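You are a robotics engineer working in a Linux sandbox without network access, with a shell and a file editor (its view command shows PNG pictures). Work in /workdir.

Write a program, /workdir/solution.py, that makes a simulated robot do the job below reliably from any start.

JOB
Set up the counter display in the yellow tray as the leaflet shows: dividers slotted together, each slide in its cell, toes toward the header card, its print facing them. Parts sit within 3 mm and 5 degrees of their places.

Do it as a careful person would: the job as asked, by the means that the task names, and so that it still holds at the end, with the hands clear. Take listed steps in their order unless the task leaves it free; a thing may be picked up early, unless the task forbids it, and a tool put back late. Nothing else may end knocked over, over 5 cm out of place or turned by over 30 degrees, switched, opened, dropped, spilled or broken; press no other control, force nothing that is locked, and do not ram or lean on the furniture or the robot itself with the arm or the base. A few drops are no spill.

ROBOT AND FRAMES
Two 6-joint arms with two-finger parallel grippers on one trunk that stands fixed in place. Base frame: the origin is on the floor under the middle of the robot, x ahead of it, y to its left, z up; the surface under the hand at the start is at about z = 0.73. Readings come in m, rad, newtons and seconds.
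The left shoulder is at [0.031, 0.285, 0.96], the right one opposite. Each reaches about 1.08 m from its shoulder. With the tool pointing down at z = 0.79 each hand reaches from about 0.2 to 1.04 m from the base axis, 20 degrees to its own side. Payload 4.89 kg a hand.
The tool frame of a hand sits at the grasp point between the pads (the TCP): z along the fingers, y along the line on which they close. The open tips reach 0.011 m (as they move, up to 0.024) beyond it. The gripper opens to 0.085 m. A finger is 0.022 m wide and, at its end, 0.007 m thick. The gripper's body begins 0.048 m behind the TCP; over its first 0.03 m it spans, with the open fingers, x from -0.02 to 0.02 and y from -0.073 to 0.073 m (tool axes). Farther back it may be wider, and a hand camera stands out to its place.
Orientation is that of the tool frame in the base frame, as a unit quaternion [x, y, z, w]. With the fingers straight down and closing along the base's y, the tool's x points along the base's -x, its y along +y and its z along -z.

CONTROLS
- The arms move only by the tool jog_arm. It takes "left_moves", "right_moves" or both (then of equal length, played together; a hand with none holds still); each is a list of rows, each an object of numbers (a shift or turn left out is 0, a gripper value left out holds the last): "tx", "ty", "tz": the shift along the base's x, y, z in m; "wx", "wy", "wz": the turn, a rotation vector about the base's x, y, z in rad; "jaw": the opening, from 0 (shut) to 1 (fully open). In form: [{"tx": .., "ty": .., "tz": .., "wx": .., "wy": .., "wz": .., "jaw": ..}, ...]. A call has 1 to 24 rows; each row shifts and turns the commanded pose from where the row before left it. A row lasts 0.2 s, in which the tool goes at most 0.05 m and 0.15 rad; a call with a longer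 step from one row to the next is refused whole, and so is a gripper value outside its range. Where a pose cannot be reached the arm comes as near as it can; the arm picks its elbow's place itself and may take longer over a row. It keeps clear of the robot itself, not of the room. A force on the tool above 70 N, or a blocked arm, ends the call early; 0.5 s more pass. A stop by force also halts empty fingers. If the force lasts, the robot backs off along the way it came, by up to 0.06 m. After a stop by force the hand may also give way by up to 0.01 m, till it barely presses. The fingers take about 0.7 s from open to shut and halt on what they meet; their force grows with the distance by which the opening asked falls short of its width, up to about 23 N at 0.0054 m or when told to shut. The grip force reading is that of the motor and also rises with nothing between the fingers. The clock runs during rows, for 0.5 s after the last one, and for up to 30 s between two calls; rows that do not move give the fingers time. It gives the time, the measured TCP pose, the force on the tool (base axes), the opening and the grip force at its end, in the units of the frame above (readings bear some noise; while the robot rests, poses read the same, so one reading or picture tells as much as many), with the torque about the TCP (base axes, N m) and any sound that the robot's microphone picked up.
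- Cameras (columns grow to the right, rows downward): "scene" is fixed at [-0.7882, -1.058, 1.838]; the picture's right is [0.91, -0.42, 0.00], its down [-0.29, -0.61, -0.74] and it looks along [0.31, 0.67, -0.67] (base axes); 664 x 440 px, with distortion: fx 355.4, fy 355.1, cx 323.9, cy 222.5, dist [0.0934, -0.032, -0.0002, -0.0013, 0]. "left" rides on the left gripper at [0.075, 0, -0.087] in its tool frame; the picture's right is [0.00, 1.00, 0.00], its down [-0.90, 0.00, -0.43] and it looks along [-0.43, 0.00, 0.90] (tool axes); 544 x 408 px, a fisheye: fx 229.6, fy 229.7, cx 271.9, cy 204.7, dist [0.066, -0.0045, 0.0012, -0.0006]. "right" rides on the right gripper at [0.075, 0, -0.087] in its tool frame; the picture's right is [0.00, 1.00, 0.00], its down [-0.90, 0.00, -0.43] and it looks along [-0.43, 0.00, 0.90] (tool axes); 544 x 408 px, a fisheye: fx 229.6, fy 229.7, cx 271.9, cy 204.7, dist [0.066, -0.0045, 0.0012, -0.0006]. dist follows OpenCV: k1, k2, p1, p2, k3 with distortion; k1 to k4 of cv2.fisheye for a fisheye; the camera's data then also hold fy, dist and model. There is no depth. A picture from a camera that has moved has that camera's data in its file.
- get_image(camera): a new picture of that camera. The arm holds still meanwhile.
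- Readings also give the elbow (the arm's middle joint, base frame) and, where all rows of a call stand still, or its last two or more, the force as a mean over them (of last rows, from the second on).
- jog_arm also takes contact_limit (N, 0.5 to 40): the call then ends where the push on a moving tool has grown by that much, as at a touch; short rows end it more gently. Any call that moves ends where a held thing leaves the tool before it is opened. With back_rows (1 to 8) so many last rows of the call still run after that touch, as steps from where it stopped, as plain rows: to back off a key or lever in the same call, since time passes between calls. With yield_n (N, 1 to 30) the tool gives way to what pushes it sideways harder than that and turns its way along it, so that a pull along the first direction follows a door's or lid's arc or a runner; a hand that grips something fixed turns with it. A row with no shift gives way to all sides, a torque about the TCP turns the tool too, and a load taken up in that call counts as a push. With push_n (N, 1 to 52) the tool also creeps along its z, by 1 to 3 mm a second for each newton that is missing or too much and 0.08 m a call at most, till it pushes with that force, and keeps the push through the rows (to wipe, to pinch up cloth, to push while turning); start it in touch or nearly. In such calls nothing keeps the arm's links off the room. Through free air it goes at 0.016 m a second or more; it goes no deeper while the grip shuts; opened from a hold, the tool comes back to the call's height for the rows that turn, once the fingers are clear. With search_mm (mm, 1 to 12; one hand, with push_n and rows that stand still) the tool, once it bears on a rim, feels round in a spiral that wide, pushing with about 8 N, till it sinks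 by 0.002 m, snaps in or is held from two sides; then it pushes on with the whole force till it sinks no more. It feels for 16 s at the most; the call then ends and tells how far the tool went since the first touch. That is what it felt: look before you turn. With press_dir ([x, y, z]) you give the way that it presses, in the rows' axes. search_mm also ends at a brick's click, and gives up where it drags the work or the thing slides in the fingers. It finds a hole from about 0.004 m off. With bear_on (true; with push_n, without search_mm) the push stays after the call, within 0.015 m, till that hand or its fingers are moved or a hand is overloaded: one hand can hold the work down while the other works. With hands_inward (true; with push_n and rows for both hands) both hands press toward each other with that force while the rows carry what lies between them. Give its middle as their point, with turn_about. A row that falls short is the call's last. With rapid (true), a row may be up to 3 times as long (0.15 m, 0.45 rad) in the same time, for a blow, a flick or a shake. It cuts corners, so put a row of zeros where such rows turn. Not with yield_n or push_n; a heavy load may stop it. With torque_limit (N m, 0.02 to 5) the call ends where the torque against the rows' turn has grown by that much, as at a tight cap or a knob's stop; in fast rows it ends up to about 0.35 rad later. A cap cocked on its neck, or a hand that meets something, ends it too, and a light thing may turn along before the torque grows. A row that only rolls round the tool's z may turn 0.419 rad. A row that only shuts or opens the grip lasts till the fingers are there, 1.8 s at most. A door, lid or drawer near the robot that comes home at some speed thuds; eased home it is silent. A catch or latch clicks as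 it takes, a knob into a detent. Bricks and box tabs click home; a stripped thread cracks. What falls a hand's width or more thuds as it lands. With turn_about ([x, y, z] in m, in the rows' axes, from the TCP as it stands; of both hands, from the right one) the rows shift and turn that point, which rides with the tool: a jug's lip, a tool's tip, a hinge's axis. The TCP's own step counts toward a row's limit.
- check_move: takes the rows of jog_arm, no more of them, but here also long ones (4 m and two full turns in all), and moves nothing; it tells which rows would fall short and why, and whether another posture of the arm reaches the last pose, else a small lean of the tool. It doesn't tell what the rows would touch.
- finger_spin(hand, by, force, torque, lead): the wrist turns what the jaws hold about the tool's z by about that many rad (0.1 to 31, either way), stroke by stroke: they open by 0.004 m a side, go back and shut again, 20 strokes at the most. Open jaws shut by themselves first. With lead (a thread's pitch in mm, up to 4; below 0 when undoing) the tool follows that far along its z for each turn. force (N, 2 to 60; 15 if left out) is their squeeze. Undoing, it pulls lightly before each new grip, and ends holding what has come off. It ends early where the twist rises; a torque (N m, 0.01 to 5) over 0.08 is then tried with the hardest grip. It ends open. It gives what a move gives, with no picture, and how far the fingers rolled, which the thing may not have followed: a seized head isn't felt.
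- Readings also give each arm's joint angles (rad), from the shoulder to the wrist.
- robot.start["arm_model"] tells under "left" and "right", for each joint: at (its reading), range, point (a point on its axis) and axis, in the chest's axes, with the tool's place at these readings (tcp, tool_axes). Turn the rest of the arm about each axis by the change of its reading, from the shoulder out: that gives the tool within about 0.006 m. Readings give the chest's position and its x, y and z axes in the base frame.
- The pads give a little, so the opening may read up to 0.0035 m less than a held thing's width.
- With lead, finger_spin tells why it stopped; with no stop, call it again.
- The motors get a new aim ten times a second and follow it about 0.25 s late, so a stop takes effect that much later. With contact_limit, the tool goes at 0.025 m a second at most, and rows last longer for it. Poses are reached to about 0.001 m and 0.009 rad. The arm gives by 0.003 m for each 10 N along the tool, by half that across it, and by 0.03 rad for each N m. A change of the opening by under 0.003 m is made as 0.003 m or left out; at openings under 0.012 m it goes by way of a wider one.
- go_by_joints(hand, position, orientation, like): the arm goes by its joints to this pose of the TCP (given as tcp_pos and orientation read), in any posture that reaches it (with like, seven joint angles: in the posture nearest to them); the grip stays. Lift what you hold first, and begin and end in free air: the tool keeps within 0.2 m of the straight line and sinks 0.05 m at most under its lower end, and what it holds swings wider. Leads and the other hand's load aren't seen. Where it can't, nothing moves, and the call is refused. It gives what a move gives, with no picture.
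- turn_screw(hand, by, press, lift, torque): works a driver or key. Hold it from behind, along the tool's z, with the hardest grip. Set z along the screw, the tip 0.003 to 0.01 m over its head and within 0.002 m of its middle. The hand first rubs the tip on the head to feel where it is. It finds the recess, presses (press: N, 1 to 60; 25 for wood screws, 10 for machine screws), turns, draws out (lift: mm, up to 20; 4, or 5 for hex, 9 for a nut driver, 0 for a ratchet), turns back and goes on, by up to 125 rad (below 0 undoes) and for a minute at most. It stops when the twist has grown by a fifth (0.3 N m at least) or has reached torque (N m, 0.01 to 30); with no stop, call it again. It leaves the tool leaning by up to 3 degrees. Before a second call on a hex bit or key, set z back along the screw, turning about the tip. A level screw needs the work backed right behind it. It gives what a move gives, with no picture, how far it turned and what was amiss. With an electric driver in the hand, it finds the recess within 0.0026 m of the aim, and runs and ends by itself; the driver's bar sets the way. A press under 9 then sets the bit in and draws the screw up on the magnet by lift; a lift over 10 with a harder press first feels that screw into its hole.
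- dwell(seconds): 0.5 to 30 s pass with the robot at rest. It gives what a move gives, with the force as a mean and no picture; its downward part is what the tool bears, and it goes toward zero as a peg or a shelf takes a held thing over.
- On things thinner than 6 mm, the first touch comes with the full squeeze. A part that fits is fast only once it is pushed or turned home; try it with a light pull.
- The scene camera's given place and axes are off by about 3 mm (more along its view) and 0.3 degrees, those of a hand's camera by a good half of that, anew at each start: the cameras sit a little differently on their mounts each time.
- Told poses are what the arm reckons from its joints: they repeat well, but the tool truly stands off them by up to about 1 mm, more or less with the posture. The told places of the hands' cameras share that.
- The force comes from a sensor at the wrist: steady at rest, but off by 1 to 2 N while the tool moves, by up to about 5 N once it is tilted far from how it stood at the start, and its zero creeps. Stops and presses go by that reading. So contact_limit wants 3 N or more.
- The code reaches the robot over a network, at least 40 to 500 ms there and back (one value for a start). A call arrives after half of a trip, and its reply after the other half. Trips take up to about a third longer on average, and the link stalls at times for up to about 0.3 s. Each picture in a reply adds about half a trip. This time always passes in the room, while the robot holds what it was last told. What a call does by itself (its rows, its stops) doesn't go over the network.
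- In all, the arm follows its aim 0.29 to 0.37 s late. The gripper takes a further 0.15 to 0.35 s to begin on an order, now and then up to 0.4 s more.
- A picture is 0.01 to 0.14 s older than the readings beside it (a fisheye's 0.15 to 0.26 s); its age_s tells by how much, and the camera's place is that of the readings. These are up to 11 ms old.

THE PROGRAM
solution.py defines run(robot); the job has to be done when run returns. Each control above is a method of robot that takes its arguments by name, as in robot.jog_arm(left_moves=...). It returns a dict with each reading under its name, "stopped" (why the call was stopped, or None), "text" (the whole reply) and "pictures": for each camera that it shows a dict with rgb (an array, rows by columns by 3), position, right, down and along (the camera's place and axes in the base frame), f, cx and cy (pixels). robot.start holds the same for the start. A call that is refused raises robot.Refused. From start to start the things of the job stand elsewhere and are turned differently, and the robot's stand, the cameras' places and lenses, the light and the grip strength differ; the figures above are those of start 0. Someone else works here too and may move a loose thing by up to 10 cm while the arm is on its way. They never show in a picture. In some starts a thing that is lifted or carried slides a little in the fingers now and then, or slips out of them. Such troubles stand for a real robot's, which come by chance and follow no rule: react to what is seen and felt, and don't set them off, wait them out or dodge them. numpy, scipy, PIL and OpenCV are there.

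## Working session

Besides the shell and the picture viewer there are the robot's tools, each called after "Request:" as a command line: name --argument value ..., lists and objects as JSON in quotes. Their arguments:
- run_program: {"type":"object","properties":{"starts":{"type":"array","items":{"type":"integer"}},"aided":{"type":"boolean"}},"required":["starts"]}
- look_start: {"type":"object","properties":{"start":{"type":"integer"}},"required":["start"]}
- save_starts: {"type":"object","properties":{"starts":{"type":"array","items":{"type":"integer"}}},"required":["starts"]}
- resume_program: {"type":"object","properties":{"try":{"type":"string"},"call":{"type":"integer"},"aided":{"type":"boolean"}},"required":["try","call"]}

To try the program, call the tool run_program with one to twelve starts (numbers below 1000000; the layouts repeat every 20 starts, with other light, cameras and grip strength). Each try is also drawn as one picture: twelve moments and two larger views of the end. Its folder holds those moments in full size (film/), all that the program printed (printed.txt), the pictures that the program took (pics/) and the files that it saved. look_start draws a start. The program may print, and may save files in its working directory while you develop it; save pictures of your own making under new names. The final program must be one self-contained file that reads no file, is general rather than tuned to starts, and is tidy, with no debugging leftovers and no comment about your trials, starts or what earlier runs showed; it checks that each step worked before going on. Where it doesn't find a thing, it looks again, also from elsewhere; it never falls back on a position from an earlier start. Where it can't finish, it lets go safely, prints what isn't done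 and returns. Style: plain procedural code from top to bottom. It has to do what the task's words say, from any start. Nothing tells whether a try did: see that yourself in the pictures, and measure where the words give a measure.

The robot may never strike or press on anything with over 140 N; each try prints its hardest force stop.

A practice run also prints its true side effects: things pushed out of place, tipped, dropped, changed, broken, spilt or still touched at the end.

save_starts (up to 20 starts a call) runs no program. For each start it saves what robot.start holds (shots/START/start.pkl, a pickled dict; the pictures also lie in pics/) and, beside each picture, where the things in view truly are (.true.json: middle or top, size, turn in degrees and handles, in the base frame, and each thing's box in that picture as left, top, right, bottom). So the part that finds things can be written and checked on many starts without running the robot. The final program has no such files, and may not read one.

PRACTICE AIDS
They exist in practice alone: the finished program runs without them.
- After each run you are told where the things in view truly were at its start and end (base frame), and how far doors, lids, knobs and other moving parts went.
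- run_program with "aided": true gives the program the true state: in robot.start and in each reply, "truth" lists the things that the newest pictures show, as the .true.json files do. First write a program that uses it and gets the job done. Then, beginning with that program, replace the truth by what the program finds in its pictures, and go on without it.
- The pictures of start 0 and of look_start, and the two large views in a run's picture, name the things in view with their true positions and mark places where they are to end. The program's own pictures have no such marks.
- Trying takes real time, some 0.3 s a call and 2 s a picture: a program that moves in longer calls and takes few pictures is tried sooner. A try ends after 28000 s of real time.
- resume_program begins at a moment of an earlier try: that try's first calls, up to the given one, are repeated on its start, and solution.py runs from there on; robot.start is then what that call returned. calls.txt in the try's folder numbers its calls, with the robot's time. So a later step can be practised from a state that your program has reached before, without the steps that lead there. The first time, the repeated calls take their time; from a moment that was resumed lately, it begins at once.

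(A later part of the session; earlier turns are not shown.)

Request:
run_program --starts '[600,601,602,603,604,605,606,607,608,609,610,611]'

```text
start 600: the program ran to its end; ended at 1014 s after 426 calls; force stops 0; side effects: none; picture: runs/040_start600/film.png
truly, at the start (base frame, m): display tray middle [0.579, 0.034, 0.756], turned -88.0 degrees; three-slot divider middle [0.572, 0.358, 0.755], turned 18.0 degrees; one-slot divider middle [0.56, 0.394, 0.755], turned 18.0 degrees; one-slot divider middle [0.583, 0.322, 0.755], turned 18.0 degrees; one-slot divider middle [0.595, 0.286, 0.755], turned 18.0 degrees; header card middle [0.549, 0.427, 0.805], turned 18.0 degrees; blue slide middle [0.676, -0.242, 0.752], turned -93.0 degrees; blue slide middle [0.483, -0.337, 0.752], turned -92.0 degrees; pink slide middle [0.65, -0.419, 0.752], turned -90.0 degrees; pink slide middle [0.486, -0.161, 0.752], turned -85.0 degrees; orange slide middle [0.472, -0.417, 0.752], turned -86.0 degrees; orange slide middle [0.67, -0.158, 0.752], turned -87.0 degrees; green slide middle [0.494, -0.244, 0.752], turned -88.0 degrees; green slide middle [0.672, -0.325, 0.752], turned -84.0 degrees; card stand middle [0.572, 0.358, 0.741], turned -72.0 degrees; leaflet middle [0.896, -0.149, 0.863], turned -81.0 degrees
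truly, at the end (base frame, m): display tray middle [0.58, 0.032, 0.756], turned -87.0 degrees; three-slot divider middle [0.577, 0.032, 0.751], turned -87.0 degrees; one-slot divider middle [0.574, 0.099, 0.751], turned 3.0 degrees; one-slot divider middle [0.577, 0.032, 0.751], turned 3.0 degrees; one-slot divider middle [0.58, -0.035, 0.751], turned 3.0 degrees; header card middle [0.728, 0.039, 0.801], turned -87.0 degrees; blue slide middle [0.646, 0.137, 0.756], turned -88.0 degrees; blue slide middle [0.649, 0.07, 0.756], turned -89.0 degrees; pink slide middle [0.652, 0.002, 0.756], turned -88.0 degrees; pink slide middle [0.655, -0.063, 0.756], turned -88.0 degrees; orange slide middle [0.501, 0.129, 0.756], turned -88.0 degrees; orange slide middle [0.505, 0.063, 0.756], turned -88.0 degrees; green slide middle [0.506, -0.004, 0.756], turned -89.0 degrees; green slide middle [0.509, -0.071, 0.756], turned -90.0 degrees; yellow sole layer middle [0.505, 0.594, 0.745], turned -90.0 degrees; card stand middle [0.572, 0.357, 0.741], turned -72.0 degrees
Trying again: the left hand did not get to its place (stopped in row 8 (left hand): the held thing left the tool; the commanded pose is now the measured one).
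Trying again: the blue slide is not where it was.
Trying again: the right hand did not get to its place (stopped in row 8 (right hand): the held thing left the tool; the commanded pose is now the measured one).
Trying again: the right hand did not get to its place (stopped in row 9 (right hand): the held thing left the tool; the commanded pose is now the measured one).
Trying again: the right hand did not get to its place (stopped in row 5 (right hand): the held thing left the tool; the commanded pose is now the measured one).

start 601: the program ran to its end; ended at 736 s after 325 calls; force stops 0; side effects: none; picture: runs/040_start601/film.png
truly, at the start (base frame, m): display tray middle [0.672, 0.055, 0.756], turned -91.0 degrees; three-slot divider middle [0.757, 0.321, 0.755], turned -5.0 degrees; one-slot divider middle [0.76, 0.359, 0.755], turned -5.0 degrees; one-slot divider middle [0.753, 0.283, 0.755], turned -5.0 degrees; one-slot divider middle [0.75, 0.245, 0.755], turned -5.0 degrees; header card middle [0.763, 0.393, 0.805], turned -5.0 degrees; blue slide middle [0.805, -0.243, 0.752], turned -95.0 degrees; blue slide middle [0.577, -0.318, 0.752], turned -93.0 degrees; pink slide middle [0.898, -0.375, 0.752], turned -82.0 degrees; pink slide middle [0.575, -0.16, 0.752], turned -83.0 degrees; orange slide middle [0.571, -0.393, 0.752], turned -92.0 degrees; orange slide middle [0.794, -0.156, 0.752], turned -97.0 degrees; green slide middle [0.6, -0.242, 0.752], turned -93.0 degrees; green slide middle [0.728, -0.328, 0.752], turned -92.0 degrees; card stand middle [0.757, 0.321, 0.741], turned -95.0 degrees; leaflet middle [1.023, -0.104, 0.863], turned -86.0 degrees
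truly, at the end (base frame, m): display tray middle [0.673, 0.057, 0.756], turned -91.0 degrees; three-slot divider middle [0.671, 0.057, 0.751], turned -92.0 degrees; one-slot divider middle [0.673, 0.124, 0.751], turned -2.0 degrees; one-slot divider middle [0.67, 0.057, 0.751], turned -2.0 degrees; one-slot divider middle [0.669, -0.011, 0.751], turned -1.0 degrees; header card middle [0.82, 0.053, 0.801], turned -91.0 degrees; blue slide middle [0.747, 0.155, 0.756], turned -92.0 degrees; blue slide middle [0.746, 0.089, 0.756], turned -92.0 degrees; pink slide middle [0.744, 0.022, 0.756], turned -92.0 degrees; pink slide middle [0.741, -0.045, 0.756], turned -93.0 degrees; orange slide middle [0.602, 0.16, 0.756], turned -92.0 degrees; orange slide middle [0.599, 0.093, 0.756], turned -93.0 degrees; green slide middle [0.598, 0.026, 0.756], turned -93.0 degrees; green slide middle [0.596, -0.041, 0.756], turned -92.0 degrees; yellow sole layer middle [0.605, 0.594, 0.745], turned -90.0 degrees; black sole layer middle [0.605, 0.682, 0.745], turned -90.0 degrees

start 602: the program ran to its end; ended at 1209 s after 512 calls; force stops 0; side effects: show header on the floor; picture: runs/040_start602/film.png
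truly, at the start (base frame, m): display tray middle [0.775, -0.012, 0.756], turned -91.0 degrees; three-slot divider middle [0.796, 0.304, 0.755], turned 27.0 degrees; one-slot divider middle [0.779, 0.338, 0.755], turned 27.0 degrees; one-slot divider middle [0.814, 0.27, 0.755], turned 27.0 degrees; one-slot divider middle [0.831, 0.236, 0.755], turned 27.0 degrees; header card middle [0.763, 0.369, 0.805], turned 27.0 degrees; blue slide middle [0.86, -0.284, 0.752], turned -88.0 degrees; blue slide middle [0.676, -0.371, 0.752], turned -84.0 degrees; pink slide middle [0.867, -0.464, 0.752], turned -97.0 degrees; pink slide middle [0.707, -0.202, 0.752], turned -88.0 degrees; orange slide middle [0.702, -0.475, 0.752], turned -103.0 degrees; orange slide middle [0.912, -0.207, 0.752], turned -90.0 degrees; green slide middle [0.69, -0.286, 0.752], turned -95.0 degrees; green slide middle [0.903, -0.376, 0.752], turned -80.0 degrees; card stand middle [0.796, 0.304, 0.741], turned -63.0 degrees
truly, at the end (base frame, m): display tray middle [0.84, -0.053, 0.756], turned -86.0 degrees; three-slot divider middle [0.838, -0.053, 0.751], turned -86.0 degrees; one-slot divider middle [0.834, 0.014, 0.751], turned 4.0 degrees; one-slot divider middle [0.837, -0.053, 0.751], turned 4.0 degrees; one-slot divider middle [0.843, -0.12, 0.751], turned 3.0 degrees; header card middle [0.232, 0.421, 0.001], turned -1.0 degrees; blue slide middle [0.904, 0.053, 0.756], turned -86.0 degrees; blue slide middle [0.908, -0.013, 0.756], turned -88.0 degrees; pink slide middle [0.917, -0.089, 0.756], turned -80.0 degrees; pink slide middle [0.921, -0.146, 0.756], turned -88.0 degrees; orange slide middle [0.759, 0.044, 0.756], turned -87.0 degrees; orange slide middle [0.763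, -0.023, 0.756], turned -86.0 degrees; green slide middle [0.767, -0.089, 0.756], turned -87.0 degrees; green slide middle [0.771, -0.157, 0.756], turned -87.0 degrees; yellow sole layer middle [0.705, 0.544, 0.745], turned -90.0 degrees; black sole layer middle [0.705, 0.632, 0.745], turned -90.0 degrees
Trying again: the blue slide is not where it was.
Trying again: the tray is not where it was.
Trying again: the tray is not where it was.
Trying again: the tray is not where it was.
Trying again: the tray is not where it was.
Trying again: the tray is not where it was.
Trying again: the card was not seen in the fingers.
Trying again: the card was not seen in the fingers.
Trying again: the left hand did not get to its place (stopped in row 5 (left hand): the held thing left the tool; the commanded pose is now the measured one).
Trying again: the fallen card was not found.
Stopped: the fallen card was not found. Not done: the header card, putting the tray back, the last check.

start 603: the program ran to its end; ended at 892 s after 378 calls; force stops 0; side effects: none; picture: runs/040_start603/film.png
truly, at the start (base frame, m): display tray middle [0.673, -0.068, 0.756], turned -89.0 degrees; three-slot divider middle [0.811, 0.216, 0.755], turned 14.0 degrees; one-slot divider middle [0.802, 0.253, 0.755], turned 14.0 degrees; one-slot divider middle [0.82, 0.179, 0.755], turned 14.0 degrees; one-slot divider middle [0.829, 0.143, 0.755], turned 14.0 degrees; header card middle [0.794, 0.287, 0.805], turned 14.0 degrees; blue slide middle [0.786, -0.336, 0.752], turned -85.0 degrees; blue slide middle [0.588, -0.421, 0.752], turned -96.0 degrees; pink slide middle [0.838, -0.524, 0.752], turned -90.0 degrees; pink slide middle [0.599, -0.263, 0.752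], turned -84.0 degrees; orange slide middle [0.574, -0.516, 0.752], turned -95.0 degrees; orange slide middle [0.769, -0.256, 0.752], turned -93.0 degrees; green slide middle [0.609, -0.342, 0.752], turned -88.0 degrees; green slide middle [0.804, -0.416, 0.752], turned -86.0 degrees; card stand middle [0.811, 0.216, 0.741], turned -76.0 degrees; yellow sole layer middle [0.605, 0.494, 0.745], turned -90.0 degrees
truly, at the end (base frame, m): display tray middle [0.672, -0.067, 0.756], turned -90.0 degrees; three-slot divider middle [0.67, -0.067, 0.751], turned -90.0 degrees; one-slot divider middle [0.67, 0.0, 0.751], turned 0.0 degrees; one-slot divider middle [0.67, -0.068, 0.751], turned 0.0 degrees; one-slot divider middle [0.67, -0.134, 0.751], turned 180.0 degrees; header card middle [0.82, -0.068, 0.801], turned -90.0 degrees; blue slide middle [0.743, 0.034, 0.756], turned -90.0 degrees; blue slide middle [0.743, -0.033, 0.756], turned -92.0 degrees; pink slide middle [0.743, -0.102, 0.756], turned -91.0 degrees; pink slide middle [0.743, -0.167, 0.756], turned -91.0 degrees; orange slide middle [0.598, 0.033, 0.756], turned -90.0 degrees; orange slide middle [0.598, -0.032, 0.756], turned -91.0 degrees; green slide middle [0.598, -0.101, 0.756], turned -90.0 degrees; green slide middle [0.597, -0.168, 0.756], turned -90.0 degrees; yellow sole layer middle [0.605, 0.494, 0.745], turned -90.0 degrees; black sole layer middle [0.605, 0.582, 0.745], turned -90.0 degrees
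Trying again: the left hand did not get to its place (stopped in row 7 (left hand): the held thing left the tool; the commanded pose is now the measured one).

start 604: the program ran to its end; ended at 709 s after 337 calls; force stops 0; side effects: none; picture: runs/040_start604/film.png
truly, at the start (base frame, m): display tray middle [0.582, 0.162, 0.756], turned -93.0 degrees; three-slot divider middle [0.658, 0.462, 0.755], turned 24.0 degrees; one-slot divider middle [0.643, 0.497, 0.755], turned 24.0 degrees; one-slot divider middle [0.674, 0.428, 0.755], turned 24.0 degrees; one-slot divider middle [0.69, 0.393, 0.755], turned 24.0 degrees; header card middle [0.628, 0.529, 0.805], turned 24.0 degrees; blue slide middle [0.675, -0.126, 0.752], turned -85.0 degrees; blue slide middle [0.488, -0.224, 0.752], turned -86.0 degrees; pink slide middle [0.707, -0.313, 0.752], turned -104.0 degrees; pink slide middle [0.479, -0.047, 0.752], turned -76.0 degrees; orange slide middle [0.536, -0.33, 0.752], turned -99.0 degrees; orange slide middle [0.664, -0.04, 0.752], turned -92.0 degrees; green slide middle [0.493, -0.145, 0.752], turned -85.0 degrees; green slide middle [0.668, -0.224, 0.752], turned -89.0 degrees; card stand middle [0.658, 0.462, 0.741], turned -66.0 degrees; leaflet middle [0.883, 0.025, 0.863], turned -87.0 degrees
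truly, at the end (base frame, m): display tray middle [0.582, 0.165, 0.756], turned -93.0 degrees; three-slot divider middle [0.579, 0.165, 0.751], turned -93.0 degrees; one-slot divider middle [0.582, 0.232, 0.751], turned -3.0 degrees; one-slot divider middle [0.579, 0.165, 0.751], turned -3.0 degrees; one-slot divider middle [0.576, 0.099, 0.751], turned -3.0 degrees; header card middle [0.729, 0.157, 0.801], turned -93.0 degrees; blue slide middle [0.658, 0.263, 0.756], turned -93.0 degrees; blue slide middle [0.655, 0.196, 0.756], turned -93.0 degrees; pink slide middle [0.652, 0.129, 0.756], turned -94.0 degrees; pink slide middle [0.649, 0.062, 0.756], turned -94.0 degrees; orange slide middle [0.512, 0.27, 0.756], turned -95.0 degrees; orange slide middle [0.508, 0.203, 0.756], turned -93.0 degrees; green slide middle [0.505, 0.136, 0.756], turned -93.0 degrees; green slide middle [0.502, 0.069, 0.756], turned -93.0 degrees; card stand middle [0.657, 0.466, 0.741], turned -67.0 degrees; yellow sole layer middle [0.505, 0.694, 0.745], turned -90.0 degrees

start 605: the program ran to its end; ended at 1816 s after 813 calls; force stops 0; side effects: none; picture: runs/040_start605/film.png
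truly, at the start (base frame, m): display tray middle [0.72, 0.154, 0.756], turned 93.0 degrees; three-slot divider middle [0.853, 0.429, 0.755], turned 1.0 degrees; one-slot divider middle [0.852, 0.467, 0.755], turned 1.0 degrees; one-slot divider middle [0.854, 0.391, 0.755], turned 1.0 degrees; one-slot divider middle [0.855, 0.353, 0.755], turned 1.0 degrees; header card middle [0.851, 0.502, 0.805], turned 1.0 degrees; blue slide middle [0.81, -0.138, 0.752], turned -97.0 degrees; blue slide middle [0.627, -0.223, 0.752], turned -95.0 degrees; pink slide middle [0.836, -0.308, 0.752], turned -89.0 degrees; pink slide middle [0.634, -0.044, 0.752], turned -95.0 degrees; orange slide middle [0.651, -0.326, 0.752], turned -77.0 degrees; orange slide middle [0.818, -0.046, 0.752], turned -96.0 degrees; green slide middle [0.656, -0.124, 0.752], turned -91.0 degrees; green slide middle [0.851, -0.225, 0.752], turned -83.0 degrees
truly, at the end (base frame, m): display tray middle [0.749, 0.153, 0.756], turned 90.0 degrees; three-slot divider middle [0.751, 0.153, 0.751], turned -89.0 degrees; one-slot divider middle [0.752, 0.085, 0.751], turned 0.0 degrees; one-slot divider middle [0.751, 0.152, 0.751], turned 0.0 degrees; one-slot divider middle [0.751, 0.219, 0.751], turned 0.0 degrees; header card middle [0.602, 0.152, 0.801], turned 90.0 degrees; blue slide middle [0.679, 0.053, 0.756], turned 91.0 degrees; blue slide middle [0.676, 0.119, 0.756], turned 91.0 degrees; pink slide middle [0.677, 0.187, 0.756], turned 91.0 degrees; pink slide middle [0.678, 0.254, 0.756], turned 92.0 degrees; orange slide middle [0.824, 0.052, 0.756], turned 91.0 degrees; orange slide middle [0.824, 0.121, 0.756], turned 92.0 degrees; green slide middle [0.823, 0.187, 0.756], turned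 91.0 degrees; green slide middle [0.824, 0.256, 0.756], turned 91.0 degrees; yellow sole layer middle [0.655, 0.694, 0.745], turned -90.0 degrees
Trying again: the right hand did not get to its place (stopped in row 6 (right hand): the held thing left the tool; the commanded pose is now the measured one).
Trying again: the green slide is not where it was.
Trying again: the card was not seen in the fingers.
Trying again: the card was not seen in the fingers.
Trying again: the card was not seen in the fingers.
Trying again: the left hand did not get to its place (stopped in row 6 (left hand): the held thing left the tool; the commanded pose is now the measured one).
Trying again: the fallen card was not found.
Trying again: the fallen card was not found.
Trying again: the fallen card was not found.
Trying again: the tray is not where it was.

start 606: the program ran to its end; ended at 973 s after 405 calls; force stops 0; side effects: none; picture: runs/040_start606/film.png
truly, at the start (base frame, m): display tray middle [0.773, 0.041, 0.756], turned -85.0 degrees; three-slot divider middle [0.762, 0.364, 0.755], turned -7.0 degrees; one-slot divider middle [0.767, 0.402, 0.755], turned -7.0 degrees; one-slot divider middle [0.757, 0.326, 0.755], turned -7.0 degrees; one-slot divider middle [0.752, 0.289, 0.755], turned -7.0 degrees; header card middle [0.771, 0.436, 0.805], turned -7.0 degrees; blue slide middle [0.857, -0.247, 0.752], turned -84.0 degrees; blue slide middle [0.684, -0.322, 0.752], turned -84.0 degrees; pink slide middle [0.915, -0.448, 0.752], turned 83.0 degrees; pink slide middle [0.696, -0.157, 0.752], turned -87.0 degrees; orange slide middle [0.696, -0.408, 0.752], turned -85.0 degrees; orange slide middle [0.87, -0.158, 0.752], turned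 -87.0 degrees; green slide middle [0.696, -0.234, 0.752], turned -88.0 degrees; green slide middle [0.858, -0.347, 0.752], turned -90.0 degrees; card stand middle [0.762, 0.364, 0.741], turned -97.0 degrees
truly, at the end (base frame, m): display tray middle [0.772, 0.051, 0.756], turned -84.0 degrees; three-slot divider middle [0.769, 0.051, 0.751], turned -84.0 degrees; one-slot divider middle [0.762, 0.118, 0.751], turned 6.0 degrees; one-slot divider middle [0.77, 0.051, 0.751], turned 6.0 degrees; one-slot divider middle [0.777, -0.016, 0.751], turned 6.0 degrees; header card middle [0.919, 0.066, 0.801], turned -84.0 degrees; blue slide middle [0.832, 0.16, 0.756], turned -84.0 degrees; blue slide middle [0.839, 0.093, 0.756], turned -84.0 degrees; pink slide middle [0.846, 0.026, 0.756], turned -84.0 degrees; pink slide middle [0.853, -0.04, 0.756], turned -84.0 degrees; orange slide middle [0.689, 0.143, 0.756], turned -83.0 degrees; orange slide middle [0.694, 0.078, 0.756], turned -84.0 degrees; green slide middle [0.702, 0.01, 0.756], turned -83.0 degrees; green slide middle [0.708, -0.056, 0.756], turned -84.0 degrees; yellow sole layer middle [0.705, 0.594, 0.745], turned -90.0 degrees; card stand middle [0.763, 0.369, 0.741], turned -97.0 degrees
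Trying again: the right hand did not get to its place (stopped in row 5 (right hand): the held thing left the tool; the commanded pose is now the measured one).
Trying again: the tray is not where it was.
Trying again: the tray is not where it was.

start 607: the program ran to its end; ended at 1657 s after 661 calls; force stops 0; side effects: none; picture: runs/040_start607/film.png
truly, at the start (base frame, m): display tray middle [0.705, 0.001, 0.756], turned -82.0 degrees; three-slot divider middle [0.695, 0.291, 0.755], turned 8.0 degrees; one-slot divider middle [0.69, 0.329, 0.755], turned 8.0 degrees; one-slot divider middle [0.701, 0.254, 0.755], turned 8.0 degrees; one-slot divider middle [0.706, 0.216, 0.755], turned 8.0 degrees; header card middle [0.686, 0.364, 0.805], turned 8.0 degrees; blue slide middle [0.79, -0.298, 0.752], turned -89.0 degrees; blue slide middle [0.617, -0.377, 0.752], turned -89.0 degrees; pink slide middle [0.794, -0.468, 0.752], turned 80.0 degrees; pink slide middle [0.597, -0.202, 0.752], turned -88.0 degrees; orange slide middle [0.602, -0.472, 0.752], turned -95.0 degrees; orange slide middle [0.755, -0.209, 0.752], turned -94.0 degrees; green slide middle [0.592, -0.286, 0.752], turned -95.0 degrees; green slide middle [0.801, -0.371, 0.752], turned -91.0 degrees; card stand middle [0.695, 0.291, 0.741], turned -82.0 degrees
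truly, at the end (base frame, m): display tray middle [0.71, -0.005, 0.756], turned -83.0 degrees; three-slot divider middle [0.707, -0.005, 0.751], turned -83.0 degrees; one-slot divider middle [0.699, 0.061, 0.751], turned 7.0 degrees; one-slot divider middle [0.707, -0.005, 0.751], turned 7.0 degrees; one-slot divider middle [0.715, -0.072, 0.751], turned 7.0 degrees; header card middle [0.754, 0.027, 0.779], turned -76.0 degrees; blue slide middle [0.769, 0.103, 0.756], turned -82.0 degrees; pink slide middle [0.791, -0.097, 0.756], turned -83.0 degrees; orange slide middle [0.623, 0.087, 0.756], turned -83.0 degrees; orange slide middle [0.63, 0.018, 0.756], turned -83.0 degrees; green slide middle [0.638, -0.048, 0.756], turned -83.0 degrees; green slide middle [0.648, -0.113, 0.756], turned -84.0 degrees; yellow sole layer middle [0.605, 0.544, 0.745], turned -90.0 degrees; black sole layer middle [0.605, 0.632, 0.745], turned -90.0 degrees; card stand middle [0.696, 0.288, 0.741], turned -83.0 degrees; slatted rest middle [0.695, 0.632, 0.736], turned -90.0 degrees
Trying again: the left hand did not get to its place (stopped in row 8 (left hand): the held thing left the tool; the commanded pose is now the measured one).
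Trying again: the card is not seated.
Trying again: something else came up with the card.
Trying again: the tray is not where it was.
Trying again: the tray is not where it was.
Trying again: the tray is not where it was.
Trying again: the left hand did not get to its place (stopped in row 14 (left hand): the held thing left the tool; the commanded pose is now the measured one).
Trying again: the fallen card was not found.
Trying again: the fallen card was not found.
Stopped: the left fingers did not get hold. Not done: the header card, putting the tray back, the last check.

start 608: the program ran to its end; ended at 1255 s after 513 calls; force stops 0; side effects: none; picture: runs/040_start608/film.png
truly, at the start (base frame, m): display tray middle [0.74, -0.013, 0.756], turned -92.0 degrees; three-slot divider middle [0.863, 0.28, 0.755], turned -15.0 degrees; one-slot divider middle [0.872, 0.316, 0.755], turned -15.0 degrees; one-slot divider middle [0.853, 0.243, 0.755], turned -15.0 degrees; one-slot divider middle [0.843, 0.206, 0.755], turned -15.0 degrees; header card middle [0.882, 0.35, 0.805], turned -15.0 degrees; blue slide middle [0.817, -0.289, 0.752], turned -86.0 degrees; blue slide middle [0.624, -0.373, 0.752], turned -91.0 degrees; pink slide middle [0.941, -0.466, 0.752], turned -85.0 degrees; pink slide middle [0.637, -0.216, 0.752], turned -89.0 degrees; orange slide middle [0.691, -0.49, 0.752], turned 120.0 degrees; orange slide middle [0.794, -0.202, 0.752], turned -89.0 degrees; green slide middle [0.648, -0.291, 0.752], turned -91.0 degrees; green slide middle [0.804, -0.366, 0.752], turned -94.0 degrees; card stand middle [0.863, 0.28, 0.741], turned -105.0 degrees; yellow sole layer middle [0.655, 0.544, 0.745], turned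 -90.0 degrees
truly, at the end (base frame, m): display tray middle [0.787, 0.015, 0.756], turned -93.0 degrees; three-slot divider middle [0.785, 0.015, 0.751], turned -93.0 degrees; one-slot divider middle [0.788, 0.082, 0.751], turned -3.0 degrees; one-slot divider middle [0.785, 0.014, 0.751], turned 177.0 degrees; one-slot divider middle [0.781, -0.052, 0.751], turned -3.0 degrees; header card middle [0.666, -0.018, 0.776], turned -92.0 degrees; blue slide middle [0.867, 0.104, 0.756], turned -87.0 degrees; blue slide middle [0.864, 0.052, 0.756], turned -99.0 degrees; pink slide middle [0.858, -0.026, 0.756], turned -94.0 degrees; pink slide middle [0.853, -0.091, 0.756], turned -93.0 degrees; orange slide middle [0.717, 0.117, 0.756], turned -93.0 degrees; orange slide middle [0.713, 0.052, 0.756], turned -94.0 degrees; green slide middle [0.709, -0.015, 0.756], turned -94.0 degrees; green slide middle [0.707, -0.082, 0.756], turned -94.0 degrees; yellow sole layer middle [0.655, 0.544, 0.745], turned -90.0 degrees; black sole layer middle [0.655, 0.632, 0.745], turned -90.0 degrees
Trying again: the left hand did not get to its place (stopped in row 7 (left hand): the held thing left the tool; the commanded pose is now the measured one).
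Trying again: the card was not seen in the fingers.
Trying again: the card was not seen in the fingers.
Trying again: the card was not seen in the fingers.
Trying again: the tray is not where it was.
Trying again: the card was not seen in the fingers.
Trying again: the tray is not where it was.
Trying again: the tray is not where it was.
Trying again: the tray is not where it was.
Trying again: the tray is not where it was.
Stopped: the tray is not where it was. Not done: the header card, putting the tray back, the last check.

start 609: the program ran to its end; ended at 795 s after 351 calls; force stops 0; side effects: none; picture: runs/040_start609/film.png
truly, at the start (base frame, m): display tray middle [0.705, -0.006, 0.756], turned -93.0 degrees; three-slot divider middle [0.768, 0.305, 0.755], turned -12.0 degrees; one-slot divider middle [0.776, 0.342, 0.755], turned -12.0 degrees; one-slot divider middle [0.76, 0.268, 0.755], turned -12.0 degrees; one-slot divider middle [0.752, 0.23, 0.755], turned -12.0 degrees; header card middle [0.783, 0.376, 0.805], turned -12.0 degrees; blue slide middle [0.777, -0.291, 0.752], turned -97.0 degrees; blue slide middle [0.639, -0.385, 0.752], turned -77.0 degrees; pink slide middle [0.778, -0.503, 0.752], turned 86.0 degrees; pink slide middle [0.615, -0.203, 0.752], turned -90.0 degrees; orange slide middle [0.571, -0.487, 0.752], turned 106.0 degrees; orange slide middle [0.77, -0.208, 0.752], turned -87.0 degrees; green slide middle [0.621, -0.298, 0.752], turned -89.0 degrees; green slide middle [0.891, -0.414, 0.752], turned 102.0 degrees; card stand middle [0.768, 0.305, 0.741], turned -102.0 degrees
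truly, at the end (base frame, m): display tray middle [0.703, -0.005, 0.756], turned -93.0 degrees; three-slot divider middle [0.701, -0.005, 0.751], turned -93.0 degrees; one-slot divider middle [0.704, 0.061, 0.751], turned -3.0 degrees; one-slot divider middle [0.7, -0.005, 0.751], turned -3.0 degrees; one-slot divider middle [0.697, -0.073, 0.751], turned -3.0 degrees; header card middle [0.851, -0.015, 0.801], turned -93.0 degrees; blue slide middle [0.78, 0.092, 0.756], turned -94.0 degrees; blue slide middle [0.775, 0.024, 0.756], turned -94.0 degrees; pink slide middle [0.771, -0.044, 0.756], turned -93.0 degrees; pink slide middle [0.769, -0.108, 0.756], turned -94.0 degrees; orange slide middle [0.633, 0.099, 0.756], turned -94.0 degrees; orange slide middle [0.63, 0.033, 0.756], turned -94.0 degrees; green slide middle [0.626, -0.036, 0.756], turned -94.0 degrees; green slide middle [0.623, -0.101, 0.756], turned -95.0 degrees; yellow sole layer middle [0.605, 0.544, 0.745], turned -90.0 degrees; black sole layer middle [0.605, 0.632, 0.745], turned -90.0 degrees

start 610: the program ran to its end; ended at 1477 s after 598 calls; force stops 0; side effects: none; picture: runs/040_start610/film.png
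truly, at the start (base frame, m): display tray middle [0.727, 0.135, 0.756], turned -89.0 degrees; three-slot divider middle [0.729, 0.417, 0.755], turned -16.0 degrees; one-slot divider middle [0.739, 0.453, 0.755], turned -16.0 degrees; one-slot divider middle [0.718, 0.38, 0.755], turned -16.0 degrees; one-slot divider middle [0.708, 0.344, 0.755], turned -16.0 degrees; header card middle [0.749, 0.487, 0.805], turned -16.0 degrees; blue slide middle [0.832, -0.189, 0.752], turned -94.0 degrees; blue slide middle [0.659, -0.29, 0.752], turned -79.0 degrees; pink slide middle [0.842, -0.404, 0.752], turned 112.0 degrees; pink slide middle [0.649, -0.104, 0.752], turned -101.0 degrees; orange slide middle [0.626, -0.387, 0.752], turned 82.0 degrees; orange slide middle [0.816, -0.096, 0.752], turned -85.0 degrees; green slide middle [0.645, -0.19, 0.752], turned -86.0 degrees; green slide middle [0.839, -0.272, 0.752], turned -95.0 degrees; card stand middle [0.729, 0.417, 0.741], turned -106.0 degrees; yellow sole layer middle [0.655, 0.644, 0.745], turned -90.0 degrees
truly, at the end (base frame, m): display tray middle [0.681, 0.135, 0.756], turned -89.0 degrees; three-slot divider middle [0.678, 0.135, 0.751], turned -89.0 degrees; one-slot divider middle [0.676, 0.202, 0.751], turned 1.0 degrees; one-slot divider middle [0.678, 0.135, 0.751], turned 1.0 degrees; one-slot divider middle [0.68, 0.068, 0.751], turned 1.0 degrees; header card middle [0.61, 0.134, 0.779], turned -89.0 degrees; blue slide middle [0.75, 0.238, 0.756], turned -90.0 degrees; blue slide middle [0.751, 0.172, 0.756], turned -89.0 degrees; pink slide middle [0.752, 0.105, 0.756], turned -89.0 degrees; pink slide middle [0.755, 0.037, 0.756], turned -91.0 degrees; orange slide middle [0.604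, 0.234, 0.756], turned -89.0 degrees; orange slide middle [0.605, 0.168, 0.756], turned -90.0 degrees; green slide middle [0.607, 0.101, 0.756], turned -90.0 degrees; green slide middle [0.608, 0.034, 0.756], turned -91.0 degrees; yellow sole layer middle [0.655, 0.644, 0.745], turned -90.0 degrees; card stand middle [0.729, 0.417, 0.741], turned -106.0 degrees
Trying again: the right hand did not get to its place (stopped in row 7 (right hand): the held thing left the tool; the commanded pose is now the measured one).
Trying again: the right fingers did not get hold.
Trying again: the tray is not where it was.
Trying again: the tray is not where it was.
Trying again: the tray is not where it was.
Trying again: the tray is not where it was.
Trying again: the tray is not where it was.
Trying again: the tray is not where it was.
Trying again: the tray is not where it was.
Trying again: the tray is not where it was.
Trying again: the left hand did not get to its place (stopped in row 10 (left hand): the held thing left the tool; the commanded pose is now the measured one).
Stopped: the card was not seen in the fingers. Not done: the header card, putting the tray back, the last check.

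start 611: the program ran to its end; ended at 711 s after 318 calls; force stops 0; side effects: none; picture: runs/040_start611/film.png
truly, at the start (base frame, m): display tray middle [0.624, -0.012, 0.756], turned -89.0 degrees; three-slot divider middle [0.733, 0.276, 0.755], turned 17.0 degrees; one-slot divider middle [0.722, 0.313, 0.755], turned 17.0 degrees; one-slot divider middle [0.744, 0.24, 0.755], turned 17.0 degrees; one-slot divider middle [0.755, 0.204, 0.755], turned 17.0 degrees; header card middle [0.712, 0.346, 0.805], turned 17.0 degrees; blue slide middle [0.713, -0.299, 0.752], turned -95.0 degrees; blue slide middle [0.556, -0.386, 0.752], turned -88.0 degrees; pink slide middle [0.749, -0.469, 0.752], turned -90.0 degrees; pink slide middle [0.509, -0.208, 0.752], turned 83.0 degrees; orange slide middle [0.577, -0.473, 0.752], turned -86.0 degrees; orange slide middle [0.681, -0.206, 0.752], turned -84.0 degrees; green slide middle [0.557, -0.287, 0.752], turned -89.0 degrees; green slide middle [0.716, -0.383, 0.752], turned -86.0 degrees; leaflet middle [0.955, -0.147, 0.863], turned -99.0 degrees; card stand middle [0.733, 0.276, 0.741], turned -73.0 degrees
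truly, at the end (base frame, m): display tray middle [0.622, -0.003, 0.756], turned -88.0 degrees; three-slot divider middle [0.62, -0.003, 0.751], turned -88.0 degrees; one-slot divider middle [0.617, 0.064, 0.751], turned 2.0 degrees; one-slot divider middle [0.619, -0.003, 0.751], turned 2.0 degrees; one-slot divider middle [0.622, -0.07, 0.751], turned 2.0 degrees; header card middle [0.771, 0.001, 0.801], turned -88.0 degrees; blue slide middle [0.689, 0.099, 0.756], turned -89.0 degrees; blue slide middle [0.693, 0.033, 0.756], turned -89.0 degrees; pink slide middle [0.694, -0.034, 0.756], turned -90.0 degrees; pink slide middle [0.696, -0.102, 0.756], turned -89.0 degrees; orange slide middle [0.544, 0.096, 0.756], turned -89.0 degrees; orange slide middle [0.546, 0.028, 0.756], turned -89.0 degrees; green slide middle [0.548, -0.038, 0.756], turned -89.0 degrees; green slide middle [0.55, -0.105, 0.756], turned -89.0 degrees; yellow sole layer middle [0.555, 0.544, 0.745], turned -90.0 degrees; black sole layer middle [0.555, 0.632, 0.745], turned -90.0 degrees
```

```bash
cd /workdir && ls && ls runs | tail -20 && wc -l src/*.py && cat mk.sh
```

```text
bak
dev
mk.sh
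pics
runs
shots
solution.py
src
start0
tab.py
039_start501
039_start503
039_start508
039_start509
039_start511
039_start514
039_start516
039_start517
040_start600
040_start601
040_start602
040_start603
040_start604
040_start605
040_start606
040_start607
040_start608
040_start609
040_start610
040_start611
  123 src/a_head.py
  199 src/b_vision.py
  219 src/c_cards.py
  118 src/d_slides.py
  154 src/e_arms.py
   89 src/f_tray.py
  485 src/g_cards.py
  264 src/h_slides.py
   93 src/i_run.py
 1744 total
#!/bin/bash
# mk.sh final | mk.sh [extra dev file]
cd /workdir
if [ "$1" = final ]; then cat src/*.py > solution.py; else cat src/*.py dev/hooks.py $1 > solution.py; fi
python3 -c "import ast;ast.parse(open('solution.py').read())"; python3 -m pyflakes solution.py 2>/dev/null | head
```

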